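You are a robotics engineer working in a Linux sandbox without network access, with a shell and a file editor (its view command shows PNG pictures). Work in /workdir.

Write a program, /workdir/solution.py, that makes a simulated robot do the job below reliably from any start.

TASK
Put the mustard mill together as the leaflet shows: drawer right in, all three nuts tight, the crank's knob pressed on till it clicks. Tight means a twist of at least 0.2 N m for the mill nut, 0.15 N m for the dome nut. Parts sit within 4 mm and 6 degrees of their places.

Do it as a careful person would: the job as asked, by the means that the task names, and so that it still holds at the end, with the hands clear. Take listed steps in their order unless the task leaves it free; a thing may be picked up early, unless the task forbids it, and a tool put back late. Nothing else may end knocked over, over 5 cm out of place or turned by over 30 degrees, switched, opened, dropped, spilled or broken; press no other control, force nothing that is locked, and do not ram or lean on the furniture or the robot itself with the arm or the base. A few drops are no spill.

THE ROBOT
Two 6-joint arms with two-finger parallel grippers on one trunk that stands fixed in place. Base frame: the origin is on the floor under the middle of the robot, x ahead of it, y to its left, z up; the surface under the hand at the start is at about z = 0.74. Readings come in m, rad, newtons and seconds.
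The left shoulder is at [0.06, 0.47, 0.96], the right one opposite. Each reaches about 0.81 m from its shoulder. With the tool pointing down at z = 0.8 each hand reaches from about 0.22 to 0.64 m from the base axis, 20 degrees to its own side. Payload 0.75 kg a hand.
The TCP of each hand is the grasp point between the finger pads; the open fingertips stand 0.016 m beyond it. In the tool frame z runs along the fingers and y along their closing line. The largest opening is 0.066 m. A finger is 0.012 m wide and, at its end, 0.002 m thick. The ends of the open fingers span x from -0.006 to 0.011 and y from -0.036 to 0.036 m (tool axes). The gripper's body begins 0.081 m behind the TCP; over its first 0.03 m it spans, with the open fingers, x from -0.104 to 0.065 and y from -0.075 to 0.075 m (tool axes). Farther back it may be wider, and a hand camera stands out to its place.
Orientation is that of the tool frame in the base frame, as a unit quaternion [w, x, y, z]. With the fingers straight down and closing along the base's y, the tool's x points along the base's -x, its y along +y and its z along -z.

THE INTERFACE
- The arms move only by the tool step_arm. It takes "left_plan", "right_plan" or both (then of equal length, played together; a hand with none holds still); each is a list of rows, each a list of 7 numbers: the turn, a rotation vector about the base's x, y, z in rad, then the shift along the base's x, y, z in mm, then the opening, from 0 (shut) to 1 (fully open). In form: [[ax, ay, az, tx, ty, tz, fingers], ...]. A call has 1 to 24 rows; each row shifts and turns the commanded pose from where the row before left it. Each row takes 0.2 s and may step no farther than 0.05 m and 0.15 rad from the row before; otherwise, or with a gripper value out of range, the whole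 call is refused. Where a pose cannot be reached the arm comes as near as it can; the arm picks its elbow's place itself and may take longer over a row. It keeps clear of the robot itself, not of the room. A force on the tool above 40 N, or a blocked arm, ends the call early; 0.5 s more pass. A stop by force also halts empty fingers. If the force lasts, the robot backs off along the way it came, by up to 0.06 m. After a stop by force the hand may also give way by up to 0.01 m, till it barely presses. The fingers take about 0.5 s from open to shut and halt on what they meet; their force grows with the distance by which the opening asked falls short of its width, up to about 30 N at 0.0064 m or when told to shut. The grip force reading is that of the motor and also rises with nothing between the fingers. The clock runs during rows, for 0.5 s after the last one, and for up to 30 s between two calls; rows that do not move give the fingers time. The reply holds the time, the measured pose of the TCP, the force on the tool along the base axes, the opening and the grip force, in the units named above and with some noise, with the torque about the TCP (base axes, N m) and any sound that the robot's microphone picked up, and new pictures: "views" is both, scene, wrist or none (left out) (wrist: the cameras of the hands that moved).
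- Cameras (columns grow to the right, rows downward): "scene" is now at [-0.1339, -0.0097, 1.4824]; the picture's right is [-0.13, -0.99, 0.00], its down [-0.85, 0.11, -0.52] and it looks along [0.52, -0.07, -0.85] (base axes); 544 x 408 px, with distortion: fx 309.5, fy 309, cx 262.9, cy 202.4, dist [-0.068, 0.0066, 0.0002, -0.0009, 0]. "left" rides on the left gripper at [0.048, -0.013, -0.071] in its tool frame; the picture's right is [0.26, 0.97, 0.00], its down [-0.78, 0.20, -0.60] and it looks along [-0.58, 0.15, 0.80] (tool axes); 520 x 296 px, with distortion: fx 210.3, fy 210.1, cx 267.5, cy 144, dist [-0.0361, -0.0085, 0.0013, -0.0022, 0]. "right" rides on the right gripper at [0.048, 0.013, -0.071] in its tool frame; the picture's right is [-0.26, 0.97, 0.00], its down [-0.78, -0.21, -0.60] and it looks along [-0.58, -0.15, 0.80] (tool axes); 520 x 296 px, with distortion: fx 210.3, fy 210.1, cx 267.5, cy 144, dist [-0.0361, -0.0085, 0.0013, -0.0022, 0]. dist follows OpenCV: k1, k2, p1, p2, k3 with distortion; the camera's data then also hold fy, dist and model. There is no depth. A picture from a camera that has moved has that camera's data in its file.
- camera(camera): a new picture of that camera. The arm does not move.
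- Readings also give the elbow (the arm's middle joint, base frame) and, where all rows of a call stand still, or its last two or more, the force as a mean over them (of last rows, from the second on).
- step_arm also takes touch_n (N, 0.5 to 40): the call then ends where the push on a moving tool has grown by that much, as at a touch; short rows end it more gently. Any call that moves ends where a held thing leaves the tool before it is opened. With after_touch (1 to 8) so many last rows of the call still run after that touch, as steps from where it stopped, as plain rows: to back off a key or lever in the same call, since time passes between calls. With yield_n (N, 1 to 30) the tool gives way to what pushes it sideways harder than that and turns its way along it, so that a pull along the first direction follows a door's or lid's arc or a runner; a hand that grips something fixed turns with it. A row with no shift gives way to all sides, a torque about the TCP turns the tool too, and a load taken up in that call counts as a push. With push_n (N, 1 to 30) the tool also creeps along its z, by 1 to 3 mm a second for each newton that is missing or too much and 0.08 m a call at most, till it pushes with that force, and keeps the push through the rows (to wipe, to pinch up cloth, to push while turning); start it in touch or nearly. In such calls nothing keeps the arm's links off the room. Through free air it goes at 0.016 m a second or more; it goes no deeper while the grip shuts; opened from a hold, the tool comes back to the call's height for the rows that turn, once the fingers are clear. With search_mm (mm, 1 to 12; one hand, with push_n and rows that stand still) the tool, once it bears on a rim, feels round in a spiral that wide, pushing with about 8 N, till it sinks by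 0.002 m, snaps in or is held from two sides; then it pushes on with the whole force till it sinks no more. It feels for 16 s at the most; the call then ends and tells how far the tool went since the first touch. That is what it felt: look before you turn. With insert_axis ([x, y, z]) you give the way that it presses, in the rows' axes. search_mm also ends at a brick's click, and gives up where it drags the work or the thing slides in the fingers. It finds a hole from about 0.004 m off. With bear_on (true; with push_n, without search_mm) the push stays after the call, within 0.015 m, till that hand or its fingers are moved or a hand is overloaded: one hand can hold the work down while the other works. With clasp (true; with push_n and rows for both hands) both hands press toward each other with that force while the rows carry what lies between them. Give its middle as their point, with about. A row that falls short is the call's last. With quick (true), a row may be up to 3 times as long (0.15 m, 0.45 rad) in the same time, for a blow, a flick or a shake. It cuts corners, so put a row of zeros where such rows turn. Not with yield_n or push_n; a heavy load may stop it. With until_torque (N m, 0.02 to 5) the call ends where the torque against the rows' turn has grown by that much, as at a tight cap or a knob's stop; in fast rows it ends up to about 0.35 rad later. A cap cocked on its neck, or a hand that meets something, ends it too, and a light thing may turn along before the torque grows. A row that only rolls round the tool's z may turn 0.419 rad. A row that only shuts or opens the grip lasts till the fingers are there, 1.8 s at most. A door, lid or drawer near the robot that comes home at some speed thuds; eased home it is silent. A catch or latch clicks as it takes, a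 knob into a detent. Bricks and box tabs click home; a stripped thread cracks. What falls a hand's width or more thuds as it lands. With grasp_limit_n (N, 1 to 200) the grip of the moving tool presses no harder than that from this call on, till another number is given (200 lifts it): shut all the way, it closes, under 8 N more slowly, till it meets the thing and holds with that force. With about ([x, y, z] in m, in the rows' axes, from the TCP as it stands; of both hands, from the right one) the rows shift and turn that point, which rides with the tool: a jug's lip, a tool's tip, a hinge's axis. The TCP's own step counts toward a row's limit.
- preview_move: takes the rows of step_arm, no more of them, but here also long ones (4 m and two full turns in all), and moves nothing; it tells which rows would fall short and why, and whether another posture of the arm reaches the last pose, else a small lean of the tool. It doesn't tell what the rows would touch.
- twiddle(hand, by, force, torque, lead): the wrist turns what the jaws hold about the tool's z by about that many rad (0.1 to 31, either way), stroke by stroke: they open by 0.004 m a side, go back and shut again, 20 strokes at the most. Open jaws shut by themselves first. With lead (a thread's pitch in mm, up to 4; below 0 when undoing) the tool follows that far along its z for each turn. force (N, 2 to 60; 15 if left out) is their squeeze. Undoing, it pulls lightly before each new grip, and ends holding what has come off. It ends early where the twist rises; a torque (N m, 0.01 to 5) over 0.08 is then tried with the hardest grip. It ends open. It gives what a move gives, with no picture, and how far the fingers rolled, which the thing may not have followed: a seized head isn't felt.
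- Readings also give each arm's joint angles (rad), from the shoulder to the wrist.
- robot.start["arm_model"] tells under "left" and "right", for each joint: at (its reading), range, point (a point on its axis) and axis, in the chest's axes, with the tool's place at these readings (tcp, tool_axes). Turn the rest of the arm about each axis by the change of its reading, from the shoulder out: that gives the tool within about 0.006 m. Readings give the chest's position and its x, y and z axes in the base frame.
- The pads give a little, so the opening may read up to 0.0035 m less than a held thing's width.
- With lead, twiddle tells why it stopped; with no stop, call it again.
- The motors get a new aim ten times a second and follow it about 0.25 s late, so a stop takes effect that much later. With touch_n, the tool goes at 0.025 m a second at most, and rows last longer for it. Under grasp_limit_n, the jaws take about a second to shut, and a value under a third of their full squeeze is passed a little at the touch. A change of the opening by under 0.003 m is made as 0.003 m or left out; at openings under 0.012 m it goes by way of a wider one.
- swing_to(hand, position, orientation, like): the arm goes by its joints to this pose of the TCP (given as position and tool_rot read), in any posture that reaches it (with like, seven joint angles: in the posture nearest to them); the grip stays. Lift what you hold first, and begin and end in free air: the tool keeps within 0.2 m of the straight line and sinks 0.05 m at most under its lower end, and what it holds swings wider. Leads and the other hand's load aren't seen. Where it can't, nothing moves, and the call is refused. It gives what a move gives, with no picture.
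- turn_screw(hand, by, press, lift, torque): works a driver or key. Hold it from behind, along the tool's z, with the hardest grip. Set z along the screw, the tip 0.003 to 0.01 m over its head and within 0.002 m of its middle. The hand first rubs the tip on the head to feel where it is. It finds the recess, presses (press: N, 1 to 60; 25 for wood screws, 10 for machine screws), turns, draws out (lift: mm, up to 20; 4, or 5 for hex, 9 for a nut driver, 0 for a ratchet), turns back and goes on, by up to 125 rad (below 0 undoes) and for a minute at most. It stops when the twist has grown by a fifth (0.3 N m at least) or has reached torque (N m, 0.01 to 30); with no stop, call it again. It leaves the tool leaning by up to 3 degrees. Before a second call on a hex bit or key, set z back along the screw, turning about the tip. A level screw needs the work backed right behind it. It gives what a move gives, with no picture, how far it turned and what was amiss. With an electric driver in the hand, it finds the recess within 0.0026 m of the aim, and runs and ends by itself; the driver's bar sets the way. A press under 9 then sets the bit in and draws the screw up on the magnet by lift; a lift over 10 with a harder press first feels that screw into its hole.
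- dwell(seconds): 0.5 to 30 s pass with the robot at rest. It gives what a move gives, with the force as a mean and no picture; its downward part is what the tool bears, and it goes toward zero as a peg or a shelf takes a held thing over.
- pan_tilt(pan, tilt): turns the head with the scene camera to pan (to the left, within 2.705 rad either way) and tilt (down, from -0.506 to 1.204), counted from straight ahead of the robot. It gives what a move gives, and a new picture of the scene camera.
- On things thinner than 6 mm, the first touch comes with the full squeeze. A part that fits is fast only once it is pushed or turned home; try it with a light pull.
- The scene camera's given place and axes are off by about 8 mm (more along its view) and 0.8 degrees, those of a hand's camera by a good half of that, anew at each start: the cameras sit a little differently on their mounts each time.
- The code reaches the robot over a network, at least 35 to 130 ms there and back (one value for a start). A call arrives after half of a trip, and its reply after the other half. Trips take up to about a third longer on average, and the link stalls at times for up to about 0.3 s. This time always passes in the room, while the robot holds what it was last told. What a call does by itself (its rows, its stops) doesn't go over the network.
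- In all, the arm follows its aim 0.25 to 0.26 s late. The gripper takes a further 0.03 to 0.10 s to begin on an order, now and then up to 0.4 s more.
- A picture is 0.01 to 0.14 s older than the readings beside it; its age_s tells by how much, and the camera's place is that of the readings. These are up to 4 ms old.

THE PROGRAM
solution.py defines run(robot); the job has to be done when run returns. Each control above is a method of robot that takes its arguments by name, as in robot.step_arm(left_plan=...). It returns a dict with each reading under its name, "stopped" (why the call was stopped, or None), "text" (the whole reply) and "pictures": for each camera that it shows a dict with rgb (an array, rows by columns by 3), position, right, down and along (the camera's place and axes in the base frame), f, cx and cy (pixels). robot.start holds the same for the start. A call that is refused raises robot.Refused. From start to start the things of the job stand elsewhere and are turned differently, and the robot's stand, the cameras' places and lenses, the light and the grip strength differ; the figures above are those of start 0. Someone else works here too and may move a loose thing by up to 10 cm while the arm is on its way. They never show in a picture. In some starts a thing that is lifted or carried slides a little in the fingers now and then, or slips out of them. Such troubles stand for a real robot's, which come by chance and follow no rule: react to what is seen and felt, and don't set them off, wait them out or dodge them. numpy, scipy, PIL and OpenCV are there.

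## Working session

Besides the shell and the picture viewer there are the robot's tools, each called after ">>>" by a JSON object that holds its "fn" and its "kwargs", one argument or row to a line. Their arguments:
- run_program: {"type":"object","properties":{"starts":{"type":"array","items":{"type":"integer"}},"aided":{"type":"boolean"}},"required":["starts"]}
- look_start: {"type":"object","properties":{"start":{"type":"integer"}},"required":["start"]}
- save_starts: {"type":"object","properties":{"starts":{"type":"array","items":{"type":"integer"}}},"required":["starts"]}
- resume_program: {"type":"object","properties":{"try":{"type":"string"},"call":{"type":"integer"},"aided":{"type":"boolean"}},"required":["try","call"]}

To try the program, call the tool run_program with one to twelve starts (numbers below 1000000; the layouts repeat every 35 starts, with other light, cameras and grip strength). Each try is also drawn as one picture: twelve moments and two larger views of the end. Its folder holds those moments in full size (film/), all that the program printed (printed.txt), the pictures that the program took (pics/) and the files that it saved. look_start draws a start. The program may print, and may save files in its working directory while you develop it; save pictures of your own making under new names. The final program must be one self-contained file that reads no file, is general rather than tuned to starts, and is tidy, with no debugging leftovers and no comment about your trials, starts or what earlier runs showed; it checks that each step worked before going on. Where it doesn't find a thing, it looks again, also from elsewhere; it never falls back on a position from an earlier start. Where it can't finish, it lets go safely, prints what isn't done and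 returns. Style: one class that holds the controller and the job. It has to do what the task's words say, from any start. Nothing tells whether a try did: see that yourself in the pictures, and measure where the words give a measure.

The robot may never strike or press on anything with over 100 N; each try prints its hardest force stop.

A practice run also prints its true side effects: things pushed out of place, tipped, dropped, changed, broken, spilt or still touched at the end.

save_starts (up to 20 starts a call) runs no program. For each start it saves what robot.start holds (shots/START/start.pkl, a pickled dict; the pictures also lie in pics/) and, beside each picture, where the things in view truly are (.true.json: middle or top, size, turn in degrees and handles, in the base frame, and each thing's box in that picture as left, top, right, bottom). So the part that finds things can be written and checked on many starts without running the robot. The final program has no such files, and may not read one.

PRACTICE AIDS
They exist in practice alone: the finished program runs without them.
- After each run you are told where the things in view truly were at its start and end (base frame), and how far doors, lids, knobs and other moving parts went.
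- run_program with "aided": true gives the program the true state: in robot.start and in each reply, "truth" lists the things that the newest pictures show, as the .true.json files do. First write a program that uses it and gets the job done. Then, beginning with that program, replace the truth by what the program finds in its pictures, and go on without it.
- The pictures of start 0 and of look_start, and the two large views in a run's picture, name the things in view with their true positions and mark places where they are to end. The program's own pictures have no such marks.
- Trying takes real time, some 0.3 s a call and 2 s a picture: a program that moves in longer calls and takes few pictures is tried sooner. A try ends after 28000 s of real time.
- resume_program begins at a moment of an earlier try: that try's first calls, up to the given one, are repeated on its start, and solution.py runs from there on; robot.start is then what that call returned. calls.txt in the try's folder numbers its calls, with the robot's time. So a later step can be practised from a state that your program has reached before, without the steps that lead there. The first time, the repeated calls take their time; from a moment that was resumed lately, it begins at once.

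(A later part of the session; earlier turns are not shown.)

```bash
cd /workdir && wc -l src/*.py && cat src/d_parts.py && cat src/g_handle.py
```

```text
   343 src/a_geom.py
   129 src/b_fit.py
    53 src/c0_hand.py
    96 src/d_arm.py
   142 src/d_parts.py
   155 src/d_search.py
   190 src/e_belief.py
   151 src/f_motion.py
   246 src/g_handle.py
   170 src/h_screw.py
   130 src/i_find.py
   104 src/j_job.py
  1909 total


# ---------------------------------------------------------------- the mill and its parts

# The mill's frame lies on the board under the mill's axis, with x away from the drawer's side and z up.
# A part's frame lies in the middle of its foot; the drawer's on its panel's back, with x into the mill.
BOARD, SEARCHED, TABLE_TOP = (-225, 85, -380, 380), (-260, 261, -420, 421), -8.0
SOLE, FRONT, RECESS, TOP, STUD_Y, STUD_TOP = 10.7, -50.3, 59.3, 66.7, 54.3, 146.5
CONE_Z, BRIDGE_Z, NUT_Z, CRANK_Z, DOME_Z = 51.2, 125.1, 135.0, 153.2, 163.2
SHAFT_TOP, CRANK_ARM, PIN_TOP, KNOB_TOP, LEAD_IN, PITCH = 174.2, 78.5, 26.3, 34.0, 4.0, 1.25


def mill_body():
    label = moved(outline(rectangle(52.5, 64.1, -35.3, 35.3), 0), pose((FRONT - 0.3, 0, 0), turn(Y, -90)))
    parts = [box(-117.6, 61.8, -77.3, 77.3, 2.6, SOLE, IRON, spacing=4), box(-117.6, 61.8, -77.3, 77.3, 0, 3, IRON, 0), label,
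             box(FRONT, 52.5, -69.8, 69.8, 50.1, TOP, WALNUT, spacing=3, bores=[(0, 0, 28.8)]),
             box(-35, 35, -35, 35, 50.1, RECESS, WALNUT, 0), circle(28.8, TOP), circle(28.8, RECESS, weight=0.5)]
    for side in (1, -1):
        wall = np.array([(-50, 67.5), (-50, 31.9), (-45, 29.7), (50.1, 29.7), (50.1, 67.5)]) * (1, side)
        stud = [(4, TOP, 0.5), (4, STUD_TOP - 1.1, 0), (2.9, STUD_TOP, 0.7), (0, STUD_TOP, 0)]
        parts += [prism(wall, SOLE, 50.1, WALNUT, 0.5, spacing=3), lathe(stud, STEEL, at=(0, side * STUD_Y))]
    return join(*parts)


def board():
    """The work board on the table, with the rests and pegs that the parts come on."""
    rests = [box(x0, x1, y - 4, y + 4, 0, 7, WHITE, 0.01, spacing=4)
             for x0, x1, y in ((-70, -30, 260), (-70, -30, 320), (-160, -122, 262), (-160, -122, 311))]
    pegs = [lathe([(r, 0, 0), (r, h, 0), (0, h, 0)], WHITE, at, 0.01)
            for r, h, at in ((21, 8, (-60, -150)), (4, 16, (30, -235)), (4, 16, (30, -295)))]
    return join(*rests, *pegs)


def drawer():
    w, length, h = 27.5, 85, 32
    walls = [box(*span, BEECH, 0) for span in ((0, length, -w, 3.5 - w, 0, h), (0, length, w - 3.5, w, 0, h), (0, 4.4, -w, w, 0, h),
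                                               (length - 3.5, length, -w, w, 0, h), (0, length, -w, w, 0, 4))]
    rims = [outline(rectangle(0, length, -w, w), z) for z in (0, h)] + [outline(rectangle(4.4, length - 3.5, 3.5 - w, w - 3.5), h)]
    knob = lathe([(4.5, 0, 0.5), (4.5, 9, 0), (8.1, 10, 1), (8.1, 20.5, 0), (6.1, 22.5, 1), (0, 22.5, 0)], BRASS)
    return join(*walls, *rims, *(line((length, y, 0), (length, y, h)) for y in (-w, w)),
                box(-8.3, 0, -35, 35, 0, 35.6, BEECH), moved(knob, pose((-8.3, 0, 19), turn(Y, -90))))


def cone():
    burr = [(0, 0, 0), (3, 0, 0), (3, 6, 0), (17.5, 6, 1), (18, 6.7, 0), (9.7, 31, 1), (0, 31, 0)]
    shaft = [(7, 31, 1), (7, 102, 1), (5.5, 102, 0), (5.5, 110, 0), (4.1, 112, 0.5), (2.6, 112, 0), (2.6, 122, 0), (1.6, 123, 1), (0, 123, 0)]
    return join(lathe(burr, GREY), lathe(shaft, STEEL))


def bridge():
    holes = [(0, 0, 8.4), (0, STUD_Y, 5), (0, -STUD_Y, 5)]
    return join(box(-12.8, 12.8, -68.2, 68.2, 0, 9.9, IRON, bores=holes), *(circle(r, z, (x, y)) for x, y, r in holes for z in (0, 9.9)))


def crank():
    end = (CRANK_ARM, 0)
    hole = outline([6.1 * level(a)[:2] for a in range(30, 360, 60)], 10, spacing=1.5)
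    return join(lathe([(5.3, 0, 0), (13.1, 0, 1), (13.1, 10, 1), (5.3, 10, 0), (5.3, 0, 0)], RED), hole,
                lathe([(0, 0, 0), (10.8, 0, 1), (10.8, 10, 1), (0, 10, 0)], RED, end),
                lathe([(3.9, 10, 0.5), (3.9, PIN_TOP - 1, 0), (2.9, PIN_TOP, 1), (0, PIN_TOP, 0)], STEEL, end),
                box(11, CRANK_ARM - 7, -6.7, 6.7, 0, 10, RED, 0),
                *(line((13, y, z), (CRANK_ARM - 9, y, z)) for y in (-6.7, 6.7) for z in (0, 10)))


# tool: the tool's pose in the part's frame; width: the part's between the pads; cost: how poor a hold it is
Hold = namedtuple('Hold', 'tool width cost')
# twins: the motions that take the part into itself; rests: how it may lie on a flat top, turned any way
Kind = namedtuple('Kind', 'kg shape skin middle holds twins rests')
SPINS = [pose(rotation=turn(Z, a)) for a in range(0, 360, 15)]
SAME = [np.eye(4)]


def holds(point, width, leans, azimuths=(0,), rolls=(0,), tilt=np.eye(3), cost=0.0):
    return [Hold(pose(point, tilt @ aimed(azimuth, lean, roll)) @ pose(-PAD), width, cost + roll / 600 + abs(lean - 25) / 200)
            for lean in leans for azimuth in azimuths for roll in rolls]


def kind(kg, shape, part_holds, twins, tilts=(0,)):
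    points = skin(shape)
    middle = (points.min(0) + points.max(0)) / 2
    rests = [pose(rotation=turn(Y, tilt)) @ pose(-middle) for tilt in tilts]
    return Kind(kg, shape, points, middle, part_holds, twins, [pose(-apply(rest, points)[:, 2].min() * Z) @ rest for rest in rests])


UPRIGHT_LEANS, LYING_LEANS = (0, 15, 25, 35, 45), (50, 60, 70, 80, 90)
KINDS = {
    'drawer': kind(0.06, drawer(), holds((-24.5, 0, 19), 16.2, (0, 20, 30, 40)) + holds((25, 0, 24), 55, (0,), (0, 180), cost=3), SAME),
    'ring': kind(0.18, lathe([(19.5, 0, 1), (26.4, 0, 1), (27.2, 1, 0), (27.2, 23.2, 1), (25.8, 25.5, 0.5), (23, 25.5, 1), (19.5, 4, 1),
                        (19.5, 0, 0)], GREY), holds((0, 0, 20), 54.4, (0, 25, 35, 40, 45, 50)), SPINS),
    'cone': kind(0.2, cone(), holds((0, 0, 70), 14, UPRIGHT_LEANS) + holds((0, 0, 88), 14, UPRIGHT_LEANS, cost=0.5)
                 + holds((0, 0, 62), 14, LYING_LEANS, rolls=(0, 180), cost=3), SPINS, (0, 96.6)),
    'hopper': kind(0.12, lathe([(27.8, 0, 0), (30.5, 0, 1), (30.5, 23.5, 0), (41.5, 49, 0), (40.9, 50.3, 0), (39.3, 50.3, 0.5),
                          (23, 19, 0.3), (23, 18, 0), (27.8, 18, 0), (27.8, 0, 0)], BRASS),
                   holds((-36.4, 0, 41), 3, (0, 15, 30), (90, -90), tilt=turn(Y, -25.5)), SPINS),
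    'pillar': kind(0.04, lathe([(4.4, 0, 1), (8.8, 0, 1), (8.8, 57.6, 1), (4.4, 57.6, 1), (4.4, 0, 0)], BLACK),
                   holds((0, 0, 50), 18, UPRIGHT_LEANS) + holds((-3.5, 0, 48), 18, LYING_LEANS, rolls=(0, 180), cost=1),
                   SPINS + [s @ pose(Z * 57.6, turn(X, 180)) for s in SPINS], (0, 90, 45)),
    'bridge': kind(0.2, bridge(), holds((0, 0, 11), 26, (0, 20, 30, 40, 45, 50), (90,)) + holds((0, -14, 11), 26, (40, 50), (90,), cost=3),
                   [np.eye(4), pose(rotation=turn(Z, 180))]),
    'mill nut': kind(0.04, lathe([(4, 0, 0.5), (9, 0, 0.5), (9, 3.8, 0), (12.6, 3.8, 0), (13.2, 4.5, 0), (13.2, 13.3, 0), (12.6, 14, 1),
                            (4, 14, 1), (4, 0, 0)], BRASS), holds((0, 0, 12.5), 26, UPRIGHT_LEANS), SPINS),
    'crank': kind(0.1, crank(), holds((26, 0, 11.3), 13.4, UPRIGHT_LEANS, (0, 180)), SAME),
    'dome nut': kind(0.06, lathe([(4, 0, 0), (13, 0, 1), (13, 12.8, 0), (11.6, 16, 0), (9.1, 17.9, 0), (0, 19, 0)], STEEL),
                     holds((0, 0, 12.5), 26, UPRIGHT_LEANS), SPINS),
    'knob': kind(0.02, lathe([(0, 16, 0), (4, 16, 0), (5, 0, 1), (11.4, 0, 1), (12.6, 1.9, 0), (12.6, 29.3, 0), (11.4, 31.8, 0),
                        (8.5, 33.7, 0), (0, 34, 0)], WALNUT),
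                 holds((0, 0, 21), 25.4, UPRIGHT_LEANS) + holds((0, 0, 19), 25.4, LYING_LEANS, rolls=(0, 180)), SPINS, (0, 90)),
}

# A part goes to one of its seats against the way. From the distance clear on it is free of the mill; at the gates it can catch,
# and is then turned by up to the twist either way. The seats are on the thing named last.
Step = namedtuple('Step', 'seats way clear gates twist on', defaults=(Z, 0, (), 0, 'mill'))


def over_studs(z):
    return [pose((0, side * STUD_Y, z)) for side in (1, -1)]


STEPS = {
    'drawer': Step([pose((FRONT, 0, SOLE + 1.5))], -X, 85, (85,)),
    'ring': Step([pose(RECESS * Z)], Z, TOP - RECESS, (TOP - RECESS,)),
    'cone': Step([pose(CONE_Z * Z)], Z, 34, (6,)),
    'hopper': Step([pose(TOP * Z)], Z, SHAFT_TOP - TOP, (17.5,)),
    'pillar': Step(over_studs(TOP + 0.4), Z, STUD_TOP - TOP, (STUD_TOP - TOP,)),
    'bridge': Step([pose(BRIDGE_Z * Z)], Z, SHAFT_TOP - BRIDGE_Z, (CRANK_Z - BRIDGE_Z, STUD_TOP - BRIDGE_Z), 1),
    'mill nut': Step(over_studs(STUD_TOP - LEAD_IN), Z, LEAD_IN, (LEAD_IN,)),
    'crank': Step([pose(CRANK_Z * Z, turn(Z, a)) for a in range(110, 151, 10)], Z, SHAFT_TOP - CRANK_Z, (9,), 32),
    'dome nut': Step([pose((SHAFT_TOP - LEAD_IN) * Z)], Z, LEAD_IN, (LEAD_IN,)),
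    'knob': Step([pose((CRANK_ARM, 0, 10))], Z, PIN_TOP - 10, (PIN_TOP - 10,), on='crank'),
}
# The parts, the most striking first, and for each nut the height and the twist in N m at which it is tight.
PARTS = ('drawer', 'hopper', 'crank', 'bridge', 'ring', 'knob', 'mill nut 1', 'mill nut 2', 'cone', 'pillar 1', 'pillar 2', 'dome nut')
THREADS = {'mill nut': (NUT_Z, 0.2), 'dome nut': (DOME_Z + 1, 0.22)}
CRANK_SHOWN, CRANK_HELD = 270, 116  # its azimuth in the leaflet, and while the left hand keeps it from turning with its nut
DECK = box(-400, 180, -700, 700, 0, 832, IRON, 0)  # the robot's own, in the base frame
CONE_STAND = pose((-60, -150, 2))
MILL, FIXTURES = mill_body(), board()
BOARD_TOP = np.array([(*corner, 0.0) for corner in rectangle(*BOARD)])
SHEET = np.array([(-87, -210, TABLE_TOP), (-87, 210, TABLE_TOP), (47, 210, 257), (47, -210, 257)])  # the leaflet's, on its stand
LEAFLET = join(block([*SHEET - 5 * X, *SHEET[:2] + 190 * X], STEEL), *(line(SHEET[i - 1], SHEET[i], spacing=8) for i in range(4)))
GROUND = join(box(*BOARD, -20, 0, WHITE, 0), box(-280, 400, -700, 700, -40, TABLE_TOP, TABLE, 0))
MILL_SKIN, FIXTURES_SKIN = skin(MILL), skin(FIXTURES)
    # ------------------------------------------------------------ choosing holds

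    def burden(self, hand, stations, obstacles, bound=np.inf):
        """How hard it is for the hand to take up these (tool pose, opening); infinite if it can't, or if over the bound."""
        postures = [self.joints_to(hand, tool) for tool, _ in stations]
        cost, rooms = max(map(strain, postures)), np.full(2, np.inf)
        for joints, (_, opening) in zip(postures, stations):
            if cost >= bound or rooms.min() < 1.5:
                return np.inf
            rooms = np.minimum(rooms, self.clearance(hand, joints, gripper(round(opening)), obstacles))
        return cost + 4 * np.exp((1.5 - rooms) / 3).sum() if rooms.min() >= 1.5 else np.inf

    def easiest(self, hand, options, stations_of, obstacles):
        """Of several tool poses the index of the one whose stations are easiest, and its burden."""
        strains = [strain(self.joints_to(hand, tool)) for tool in options]
        best, least = None, np.inf
        for i in np.argsort(strains):
            if strains[i] < least:
                cost = self.burden(hand, stations_of(options[i]), obstacles, least)
                best, least = (i, cost) if cost < least else (best, least)
        return best, least

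    def takings(self, name, lying_at, obstacles, among=None):
        """For each (hand, number of the hold) that can pick the part up: the burden, and the hold as it lies on the part."""
        kind_, found = kind_of(name), {}
        for hand, number in itertools.product(HANDS, range(len(kind_.holds))) if among is None else among:
            hold = kind_.holds[number]
            twins, opening = [twin @ hold.tool for twin in kind_.twins], min(hold.width + OPEN_TO_TAKE, WIDEST)
            best, cost = self.easiest(hand, [lying_at @ tool for tool in twins], lambda tool: [
                (backed(tool, back), opening) for back in (0, 15, STANDOFF)] + [(raised(tool, 25), opening)], obstacles)
            if best is not None:
                found[hand, number] = cost + hold.cost + self.tried[name, hand, number], twins[best]
        return found

    def placings(self, name, step, obstacles, among=None):
        """For each (hand, number of the hold) that can bring the part to one of the step's seats: the burden, and the seat."""
        kind_, found, far = kind_of(name), {}, step.clear + HOVER
        seats = [seat @ twin for seat in step.seats for twin in kind_.twins[:len(SPINS)]]
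        lane = [pose(out * step.way) for out in np.linspace(far, 0, int(far / 25) + 1, endpoint=False)]
        lane += [pose(rotation=turn(Z, side * step.twist)) for side in (1, -1) if step.twist > 5]
        for hand, number in itertools.product(HANDS, range(len(kind_.holds))) if among is None else among:
            hold = kind_.holds[number]
            opening = min(hold.width + OPEN_TO_LEAVE, WIDEST)
            best, cost = self.easiest(hand, [seat @ hold.tool for seat in seats], lambda tool: [
                (backed(tool, back), opening) for back in (0, 15, 30, STANDOFF)] + [(out @ tool, hold.width) for out in lane], obstacles)
            if best is not None:
                found[hand, number] = cost, seats[best]
        return found

    def best_carry(self, name, takings, placings, step):
        return cheapest(Carry(takings[key][0] + cost, name, *key, takings[key][1], seat, step)
                        for key, (cost, seat) in placings.items() if key in takings)

    def free_places(self, name, rest, obstacles):
        """Steps that set a part down on the board where it is in nothing's way; those in reach of both hands first."""
        kind_, (solids, points), board = kind_of(name), obstacles, self.where('board')
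        spots = apply(board, list(itertools.product(range(BOARD[0] + 30, BOARD[1] - 30, 30), range(-300, 301, 30), [0])))
        room = cKDTree(points * (1, 1, 0)).query(spots)[0]
        if 'drawer' not in [name, *self.fitted]:
            room[np.abs(spots[:, 1]) < 120] = 0
        if name == 'cone' and rest[2, 2] > 0.9 and np.linalg.norm(self.offset(name, board @ CONE_STAND)) > 10:
            yield Step([board @ CONE_STAND], Z, 6, (6,), on='board')
        sideways = np.abs(spots[:, 1] - self.where('base')[1, 3])
        for i in np.argsort(sideways / 4 + spots[:, 0] / 8 - np.minimum(room, 70)):
            for yaw in range(0, 360 // len(kind_.twins), 30) if rest[2, 2] > 0.9 else range(0, 360, 45):
                seat = pose(spots[i], turn(Z, yaw)) @ rest
                part = apply(seat, kind_.skin)
                if room[i] > 25 and gap(solids, part) > 8 and (apply(inverse(board), part)[:, 0] > BOARD[0]).all() and (
                        cKDTree(part[::5]).query(points[::3], distance_upper_bound=15)[0] > 15).all():
                    yield Step([seat], on='board')

    def plan_aside(self, name, takings, onward, obstacles):
        """The best carry to a free place from which one of the onward holds can take the part, with the cost of both; or None."""
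        for rest in kind_of(name).rests[:1 if self.where(name)[2, 2] > 0.9 else 2]:
            options = []
            for step in itertools.islice(self.free_places(name, rest, obstacles), 150):
                further = self.takings(name, step.seats[0], obstacles, onward)
                carry = further and self.best_carry(name, takings, self.placings(name, step, obstacles, takings), step)
                if carry:
                    options.append(carry._replace(cost=carry.cost + min(cost + onward[key][0] for key, (cost, _) in further.items())))
                if len(options) == 6 or options and step.gates:
                    break
            if options:
                return cheapest(options)
        return None

    def step_for(self, name):
        """The part's step in the mill's frame, less the seat that its like has taken."""
        step = STEPS[sort_of(name)]
        under = pose(CRANK_Z * Z, turn(Z, self.crank_heading())) if step.on == 'crank' and 'crank' in self.fitted else np.eye(4)
        taken = [self.where(other)[:3, 3] for other in self.fitted if other != name and sort_of(other) == sort_of(name)]
        return step._replace(seats=[under @ seat for seat in step.seats if all(np.linalg.norm(seat[:3, 3] - at) > 40 for at in taken)])

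    def plan(self, name):
        """The next carry: of the part to its seat, or else to where it can be held better, or else of what is in its way."""
        step, place = self.step_for(name), self.where(name)
        loose = sorted(self.parts - {name, *self.fitted}, key=lambda other: min(
            np.linalg.norm(self.offset(other, m)) for m in (place, pose(step.clear * step.way) @ step.seats[0])))
        for without in [[]] + [[other] for other in loose[:4]] + [loose[:2], loose[:4]]:
            obstacles = self.obstacles(but=[name, *without])
            takings, placings = self.takings(name, place, obstacles), self.placings(name, step, obstacles)
            carry = self.best_carry(name, takings, placings, step)
            if takings and placings and (not carry or carry.cost > 7):
                carry = cheapest([carry, self.plan_aside(name, takings, placings, obstacles)])
            if carry and not without:
                return carry
            for other in without if carry else []:
                obstacles = self.obstacles(but=[other])
                onward = self.placings(other, self.step_for(other), obstacles)
                carry = self.plan_aside(other, self.takings(other, self.where(other), obstacles), onward, obstacles)
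                if carry:
                    return carry._replace(cost=carry.cost + 20)
        return None

    # ------------------------------------------------------------ picking and placing

    def offset(self, name, seat):
        return self.where(name)[:3, 3] - seat[:3, 3]

    def shortfall(self, name):
        """How far a part is from the nearest of its seats, along its way and across it."""
        step = self.step_for(name)
        offset = min((self.offset(name, seat) for seat in step.seats), key=np.linalg.norm)
        return offset @ step.way, np.linalg.norm(np.cross(offset, step.way))

    def tool_for(self, hand, part):
        """The tool's pose that gives the held part this pose."""
        return part @ inverse(self.poses[self.arms[hand].load])

    def way_out(self, name):
        """The step that would bring a part to where it is now: by its own way if it is in the mill, else from above."""
        step, (along, across) = STEPS[sort_of(name)], self.shortfall(name)
        if across < 9 and -15 < along < step.clear + 5:
            return Step([self.where(name)], step.way, step.clear - along)
        return Step([self.where(name)], Z, 14)

    def lift(self, hand):
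        step = self.way_out(self.arms[hand].load)
        self.slide(hand, pose((step.clear + HOVER) * step.way) @ self.where(hand), free=False)

    def pick(self, carry):
        """Closes in on the part by sight, grips it and lifts it."""
        name, hand, arm, hold = carry.name, carry.hand, self.arms[carry.hand], kind_of(carry.name).holds[carry.number]
        arm.opening = min(hold.width + OPEN_TO_TAKE, WIDEST)
        self.travel(hand, backed(self.where(name) @ carry.taken, STANDOFF))
        self.loosen(name, doubt_of(pose(kind_of(name).middle, self.where(name)[:3, :3].T), (0.5, 0.5, 2), (1.5, 1.5, 0.5)))
        for back in (22, 0):
            if name not in self.look(hand, name):
                raise RuntimeError(f'the {name} is not where it was')
            if not back:
                self.slide(hand, backed(self.where(name) @ carry.taken, 5))
            self.steer(hand, backed(self.where(name) @ carry.taken, back), 1.5 if back else 0.7)
        self.grip(hand, name, hold.width)
        slip = inverse(self.where(hand)) @ self.where(name) @ carry.taken
        slip[1, 3] = 0
        self.believe(name, hand, slip @ inverse(hold.tool), adjoint(hold.tool) @ GRIPPED @ adjoint(hold.tool).T)
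        arm.load, arm.grip, arm.way_back = name, self.width(hand), self.way_out(name)
        self.lift(hand)
        if name not in self.look(hand):
            raise RuntimeError(f'the {name} is not seen in the hand')

    def post(self, hand, target, across, lean=55, back=90, tools=()):
        """Posts a free hand where its camera sees the target across a direction, clear of the other hand's tool poses."""
        obstacles, best, least = self.obstacles(hand=OTHER[hand], tools=tools), None, np.inf
        for azimuth, steeper, farther in itertools.product(range(-180, 180, 15), (25, 10, -5, -20), (0, 40, 80)):
            tool = backed(pose(target, aimed(azimuth, lean - steeper)), back + farther)
            joints, eye = self.joints_to(hand, tool), (tool @ self.poses[hand + ' camera'])[:3, 3]
            cost = strain(joints) + (farther + abs(steeper)) / 40 + 5 * (unit(across) @ unit(target - eye)) ** 2
            if cost < least and min(self.clearance(hand, joints, gripper(WIDEST), obstacles)) > 30 and (
                    (1 - cast(obstacles[0], eye, (target - eye)[None])[0][0]) * np.linalg.norm(target - eye) < 60):
                best, least = tool, cost
        if best is not None:
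            self.arms[hand].opening = WIDEST
            self.travel(hand, best)
        return best is not None

    def pass_gate(self, name, seat, step, gate, before, watcher):
        """Brings the held part past a gate; where it catches, it feels round for the way in, backs off and tries again."""
        hand, way, across = self.parents[name], step.way, np.cross(Y, step.way)
        depth = max(gate - 6, -2)

        def tool(out, aside, twist=0):
            return self.tool_for(hand, pose(out * way + aside[0] * Y + aside[1] * across) @ seat @ pose(rotation=turn(Z, twist)))

        for attempt in range(8):
            aside = level(137.5 * attempt) * np.sqrt(max(attempt - 1, 0))
            for out, camera in ((8, hand), (5, watcher), (2.5, None)):
                if camera:
                    self.look(camera, *[name] * (camera != hand), *['crank'] * (step.on == 'crank'))
                self.slide(hand, tool(min(gate + out, before), aside), 5, free=before > gate + 20)
            self.slide(hand, tool(depth, aside), 3, free=False)
            if self.offset(name, seat) @ way > (gate + max(depth, 0)) / 2:
                shares = np.linspace(0, 1, 18 + step.twist)[1:]
                self.follow(hand, [tool(depth, aside + 1.6 * np.sin(np.pi * s) * level(40 * i), step.twist * np.sin(2 * np.pi * s))
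                                   for i, s in enumerate(shares)], free=False)
            if self.offset(name, seat) @ way < (gate + max(depth, 0)) / 2:
                return
            self.slide(hand, tool(min(gate + 13, before), aside), 5, free=False)
        raise RuntimeError(f'the {name} does not go in')

    def place(self, hand, seat, step):
        """Takes the held part to its seat, with the other hand watching where it has to fit; gives the hands that see it."""
        name, watcher, before = self.arms[hand].load, hand, np.inf
        self.travel(hand, self.tool_for(hand, pose((step.clear + HOVER) * step.way) @ seat))
        if step.gates:
            tools = [self.tool_for(hand, seat @ pose(rotation=turn(Z, side * step.twist))) for side in (1, -1)]
            target = seat[:3, 3] + (step.gates[-1] + 5) * step.way
            if self.post(OTHER[hand], target, target - self.where(hand + ' camera')[:3, 3], tools=tools + [backed(tools[0], STANDOFF)]):
                watcher = OTHER[hand]
                self.look(watcher, name)
        self.look(hand)
        if step.clear > max(step.gates, default=0) + 5:
            self.steer(hand, self.tool_for(hand, pose((step.clear + 5) * step.way) @ seat), 1.0)
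        for gate in step.gates:
            self.pass_gate(name, seat, step, gate, before, watcher)
            before = gate - 1
        for out in [3] * (before > 7) + [-2]:
            self.slide(hand, self.tool_for(hand, pose(out * step.way) @ seat), free=False)
        return sorted({hand, watcher})

    def draw_back(self, hand, opening):
        self.set_opening(hand, opening)
        self.slide(hand, backed(self.where(hand), STANDOFF), free=False)

    def let_go(self, hand, on):
        """Opens the fingers a little and draws them back; the part stays on the thing named."""
        arm, name = self.arms[hand], self.arms[hand].load
        self.believe(name, on, inverse(self.where(on)) @ self.where(name), doubt_of(pose(kind_of(name).middle), 1.5, 1.2))
        arm.load = None
        self.draw_back(hand, self.width(hand) + OPEN_TO_LEAVE + 1.5)

    def move(self, carry):
        """Carries a part, and looks whether it has come to rest as planned."""
        name, hand = carry.name, carry.hand
        self.travel(OTHER[hand])
        self.unsure = name
        self.tried[name, hand, carry.number] += 1
        self.pick(carry)
        cameras = self.place(hand, carry.seat, carry.step)
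        self.let_go(hand, carry.step.on)
        if name == 'crank' and carry.step.on == 'mill':
            self.believe(name, 'mill', self.where(name) @ CRANK_DROOP, 3 * CRANK_PLAY + doubt_of(np.eye(4), 0, 1))
        if not [camera for camera in cameras if name in self.look(camera, name)]:
            raise RuntimeError(f'the {name} is not where it was put')
        self.unsure = None
```

```bash
cd /workdir && cat t_plan.py t_q.py && cat src/d_arm.py src/c0_hand.py
```

```text
import sys,pickle,time,glob,json
exec(open('/workdir/solution.py').read().replace("open('log.txt', 'w')","open('/dev/null','w')"))
class R: pass
def setup(k):
    r=R(); r.start=pickle.load(open(f'shots/{k}/start.pkl','rb'))
    T=json.load(open(glob.glob(f'shots/{k}/pics/*scene.true.json')[0])); T=T if isinstance(T,list) else T['things']
    r.start['truth']=T; s=Dev(r); s.believe('base','board',pose(-s.axis),np.eye(6))
    for o in T:
        c=np.array(o['centre'])*1000-s.axis
        if 'leaflet' in o['name']: s.leaflet=moved(LEAFLET,pose(c*(1,1,0),turn(Z,o['yaw']+90)))
        if o['name'] not in TRUTH_NAMES: continue
        name=TRUTH_NAMES[o['name']]
        if name in ('pillar','mill nut'): name+=' 2' if name+' 1' in s.parts else ' 1'
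        Rm=turn(Z,o['yaw']+(90 if name in ('drawer','bridge') else 0)); opts=[Rm]; K=kind_of(name)
        if o['tilt']>30: opts=[Rm@turn(X,o['tilt'])]
        elif o['tilt']: opts=[Rm@turn(a,g*o['tilt']) for a in (Y,X) for g in (-1,1)]
        gs=[pose(c,q)@pose(-K.middle) for q in opts]
        s.parts.add(name); s.believe(name,'board',max(gs,key=lambda g:min(apply(g,K.skin)[:,2].min(),gap(FIXTURES,apply(g,K.skin)))),np.eye(6))
    for h in HANDS: s.arms[h].joints=PARKED.copy(); s.poses[h+' joints']=tool_at(PARKED)
    return s
if sys.argv[0].endswith('t_plan.py'):
  for k in map(int,sys.argv[1:]):
    s=setup(k); out=[]; t0=time.time()
    for sort in STEPS:
        for i in range(7):
            names=[n for n in PARTS if sort_of(n)==sort and n not in s.fitted and n in s.parts]
            if not names: break
            c=cheapest(s.plan(n) for n in names)
            if not c: out.append(sort+':NONE'); name=names[0]; m=s.step_for(name).seats[0]; fin=True
            else:
                name,m,fin=c.name,c.seat,c.step.on!='board'
                out.append(f'{name[:2]}:{c.hand[0]}{c.cost:.0f}'+('' if fin else f'>({m[0,3]:.0f},{m[1,3]:.0f})'))
            if fin and sort=='mill nut': m=raised(m,NUT_Z-m[2,3])
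            s.believe(name,None,m,np.eye(6))
            if fin: s.fitted.append(name)
        if sort=='dome nut': s.believe('crank',None,pose(CRANK_Z*Z,turn(Z,270)),np.eye(6))
    print(k,s.axis[:2].astype(int),' '.join(out),f'{time.time()-t0:.0f}s',flush=True)
import sys; a0=sys.argv[0]; sys.argv[0]='x'; exec(open('/workdir/t_plan.py').read())
def upto(k,last):
    s=setup(k)
    for sort in STEPS:
        if sort==last: return s
        for n in PARTS:
            if sort_of(n)==sort:
                m=s.step_for(n).seats[0]
                if sort=='mill nut': m=raised(m,NUT_Z-m[2,3])
                s.believe(n,None,m,np.eye(6)); s.fitted.append(n)
if a0.endswith('t_q.py'):
  for k in (1,17,26,29,32):
    s=upto(k,'crank'); m=s.where('crank'); ob=s.obstacles(['crank'])
    print(k,apply(m,KINDS['crank'].middle),Rotation.from_matrix(m[:3,:3]).as_euler('ZYX',degrees=True),'take',{(k[0][0],k[1]):round(float(v[0]),1) for k,v in s.takings('crank',m,ob).items()},'place',{(k[0][0],k[1]):round(float(v[0]),1) for k,v in s.placings('crank',s.step_for('crank'),ob).items()})
  s=upto(21,'pillar'); print(s.where('pillar 1')[:3,3],s.where('pillar 2')[:3,3],s.leaflet.points.min(0),s.leaflet.points.max(0))
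  for n in ('pillar 1','pillar 2'): print({(k[0][0],k[1]):round(float(v[0]),1) for k,v in s.takings(n,s.where(n),s.obstacles([n])).items()})


# ---------------------------------------------------------------- the arms, each in the frame of its shoulder

HANDS, OTHER = ('left', 'right'), {'left': 'right', 'right': 'left'}
SHOULDERS = {'left': np.array([60.0, 470.0, 960.0]), 'right': np.array([60.0, -470.0, 960.0])}
SENSE = {'left': np.array([-1.0, 1, 1, -1, 1, -1]), 'right': np.ones(6)}
UPPER_ARM, FOREARM, HAND = np.array([59.6, 0.0, 300.0]), 300.0, 199.7
LINKS = (np.zeros(3), np.zeros(3), UPPER_ARM, Z * FOREARM, np.zeros(3), np.zeros(3))
JOINT_AXES = np.array([Z, Y, Y, Z, Y, Z])
LIMITS = np.array([(-3.054, 3.054), (-1.815, 1.221), (0.035, 3.106), (-3.054, 3.054), (-1.832, 2.199), (-3.054, 3.054)])
DOWN = np.diag([-1.0, 1.0, -1.0])
PARKED = np.array([0.0, -0.55, 1.95, 0.0, 1.5, 0.0])
FOREARM_SOLID = cuboid((-38, 38), (-38, 38), (-300, 25))
MASSES = ((1, (42, 0, 210), 0.8), (2, (0, 0, 150), 0.8), (4, (0, 0, 100), 0.3), (5, (-15, 0, 100), 0.6))  # joint, place, kg
LEAST_TURN = np.array([0.6, 0.8, 1.2, 2.5, 2.0, 4.0]) / 1000  # rad; a joint is not turned back for less
STIFFNESS = np.array([350.0, 400.0, 300.0, 125.0, 150.0, 11.0])  # N m per rad


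def joint_frames(joints):
    """The frames of the six joints and of the tool. Joint angles are in rad, in the right arm's sense."""
    frames = [np.eye(4)]
    for link, axis, angle in zip(LINKS, JOINT_AXES, joints):
        frames.append(frames[-1] @ pose(link, turn_of(axis * angle)))
    return frames[1:] + [frames[-1] @ pose(Z * HAND)]


def tool_at(joints):
    return joint_frames(joints)[-1]


def joint_motions(frames):
    """The motion that each joint gives per rad, as columns."""
    frames = np.array(frames[:6])
    axes = (frames[:, :3, :3] @ JOINT_AXES[:, :, None])[:, :, 0]
    return np.hstack([axes, np.cross(frames[:, :3, 3], axes)]).T


def joint_torques(frames, point, force):
    """What a force in N at a point asks of each joint, in N m."""
    return np.concatenate([np.cross(point, force), force]) @ joint_motions(frames) / 1000


def joint_play(frames, load_kg):
    """How far each joint sags from its aim under the weights, and how far friction holds it back, in rad."""
    weight = sum(joint_torques(frames, apply(frames[j], place), -9.81 * kg * Z) * (np.arange(6) <= j)
                 for j, place, kg in (*MASSES, (5, HAND * Z, load_kg)))
    sag = np.array([0, 2, -2, 0, -1, 0]) + weight * (0, 2.5, 3.3, 9, 7, 0)
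    return sag / 1000, (np.array([5.2, 2.6, 2.6, 1.5, 1.6, 5.0]) + np.abs(weight) * (0, 1.32, 1.6, 2, 2, 0)) / 1000


def joints_for(tool, near=PARKED):
    """Joint angles for a tool pose, or None beyond reach; of the wrist's two ways the nearer one."""
    wrist = tool[:3, 3] - HAND * tool[:3, 2]
    upper, crook = np.linalg.norm(UPPER_ARM), np.arctan2(UPPER_ARM[0], UPPER_ARM[2])
    cosine = (wrist @ wrist - upper ** 2 - FOREARM ** 2) / (2 * upper * FOREARM)
    if abs(cosine) > 0.9995:
        return None
    bend, waist = np.arccos(cosine), np.arctan2(wrist[1], wrist[0])
    lift = (np.arctan2(np.hypot(wrist[0], wrist[1]), wrist[2]) - crook
            - np.arctan2(FOREARM * np.sin(bend), upper + FOREARM * np.cos(bend)))
    w = (turn_of(Z * waist) @ turn_of(Y * (lift + bend + crook))).T @ tool[:3, :3]
    options = [np.array([waist, lift, bend + crook, np.arctan2(s * w[1, 2], s * w[0, 2]),
                         s * np.arccos(np.clip(w[2, 2], -1, 1)), np.arctan2(s * w[2, 1], -s * w[2, 0])]) for s in (1, -1)]
    return min(options, key=lambda q: np.abs(q - near)[3:5].sum())


def strain(joints):
    """How awkward a posture is: infinite too near a limit, the straight elbow or the straight wrist."""
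    if joints is None:
        return np.inf
    room = min((joints - LIMITS[:, 0]).min(), (LIMITS[:, 1] - joints).min())
    margins = np.array([room - 0.1, joints[2] - 0.42, abs(joints[4]) - 0.2, 1.7 - abs(joints[3]), 1.75 - abs(joints[0])])
    if margins.min() < 0:
        return np.inf
    return np.exp(-margins / 0.2) @ (1, 5, 1, 1, 1) + 0.1 * joints[3] ** 2 + 0.03 * joints[5] ** 2


def aimed(azimuth, lean, roll=0.0):
    """Tool axes with the fingers leaning from straight down toward the azimuth; unrolled, the camera trails."""
    return turn(Z, azimuth) @ turn(Y, -lean) @ DOWN @ turn(Z, roll)


def joint_path(stops, pace, eased=False):
    """Postures along the straight ways between the stops, so that the tool goes about pace from one to the next."""
    stops = np.array(stops)
    lengths = []
    for a, b in zip(stops, stops[1:]):
        tools = [tool_at(q) for q in np.linspace(a, b, 6)]
        lengths.append(1e-6 + 5 * max(max(np.multiply(apart(s, t), (1, 5))) for s, t in zip(tools, tools[1:])))
    marks = np.concatenate([[0], np.cumsum(lengths)])
    steps = np.ones(int(marks[-1] / pace) + 1 + 3 * eased)
    if eased:
        steps[[0, -2, -1]] = 0.5, 0.5, 0.15
    along = np.concatenate([[0], np.cumsum(steps)]) * marks[-1] / steps.sum()
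    return np.array([np.interp(along, marks, column) for column in stops.T]).T


# ---------------------------------------------------------------- the gripper, in the tool's frame

PAD, WIDEST = np.array([4.5, 0.0, 8.0]), 66.0
FINGER_BEND = ((9.5, 14.2, 0.1, 1.5), (-0.3, 14.2, 0.1, 1.5), (20.1, -38.7, 5.3, 24.9), (-30.4, -68.7, 8.5, 24.9),
               (20.0, -80.0, 9.5, 24.9))
KNUCKLE = ((19, -39, 5.3, 25.5), (27.2, -46, 5.3, 25.5), (29.5, -52, 5.3, 25.5), (28, -57, 5.3, 25.5), (20, -64, 5.3, 25.5))


def finger_corners(outline_, width, side, grow=0.0):
    """The outline's points are (x, z, inner y, outer y), with y counted from the pad."""
    return np.array([(x + grow * np.sign(x - PAD[0]), side * (width / 2 + y), z + grow * (z > 0))
                     for x, z, inner, outer in outline_ for y in (inner - grow, outer + grow)])


def fingers(width, colour=FINGER, grow=0.0):
    """Both fingers at this opening, with the edges that the hand's camera sees."""
    parts = []
    for side in (1, -1):
        wedge = finger_corners(FINGER_BEND, width, side, grow)
        parts += [block(wedge, colour), block(finger_corners(KNUCKLE, width, side), FINGER),
                  line(wedge[0], wedge[2], spacing=1.1), line(wedge[1], wedge[5]), line(wedge[2], wedge[6], spacing=3)]
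    return join(*parts)


def solid(corners):
    """A convex obstacle, with its corners as points."""
    corners = np.asarray(corners, float)
    return join(block(corners, FINGER), edges(corners, 0 * corners, 0))


def cuboid(*spans):
    return solid(list(itertools.product(*spans)))


@functools.cache
def gripper(width):
    """All of the hand that could touch something, with a margin round its body."""
    tips = [finger_corners(FINGER_BEND, width, side) for side in (1, -1)]
    return join(*(solid(tip + np.outer(tip[:, 2] > 0, 1.5 * Z)) for tip in tips),
                *(solid(finger_corners(KNUCKLE, width, side)) for side in (1, -1)),
                cuboid((-30, 30), (-80, 80), (-115, -77)), cuboid((25, 68), (-38, 38), (-110, -58)),
                cuboid((-109, -25), (-32, 32), (-125, -77)), cuboid((-42, 42), (-42, 42), (-235, -110)))


@functools.cache
def hand_skin(width):
    """Points all over the hand."""
    body = gripper(width)
    grid = np.stack(np.meshgrid(*(np.arange(a, b, 7.0) for a, b in zip(body.points.min(0), body.points.max(0)))), -1).reshape(-1, 3)
    depth = np.min([(planes[:, :3] @ grid.T + planes[:, 3:]).max(0) for planes, _, _ in body.blocks], 0)
    return np.concatenate([body.points, grid[np.abs(depth) < 3.5]])
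```

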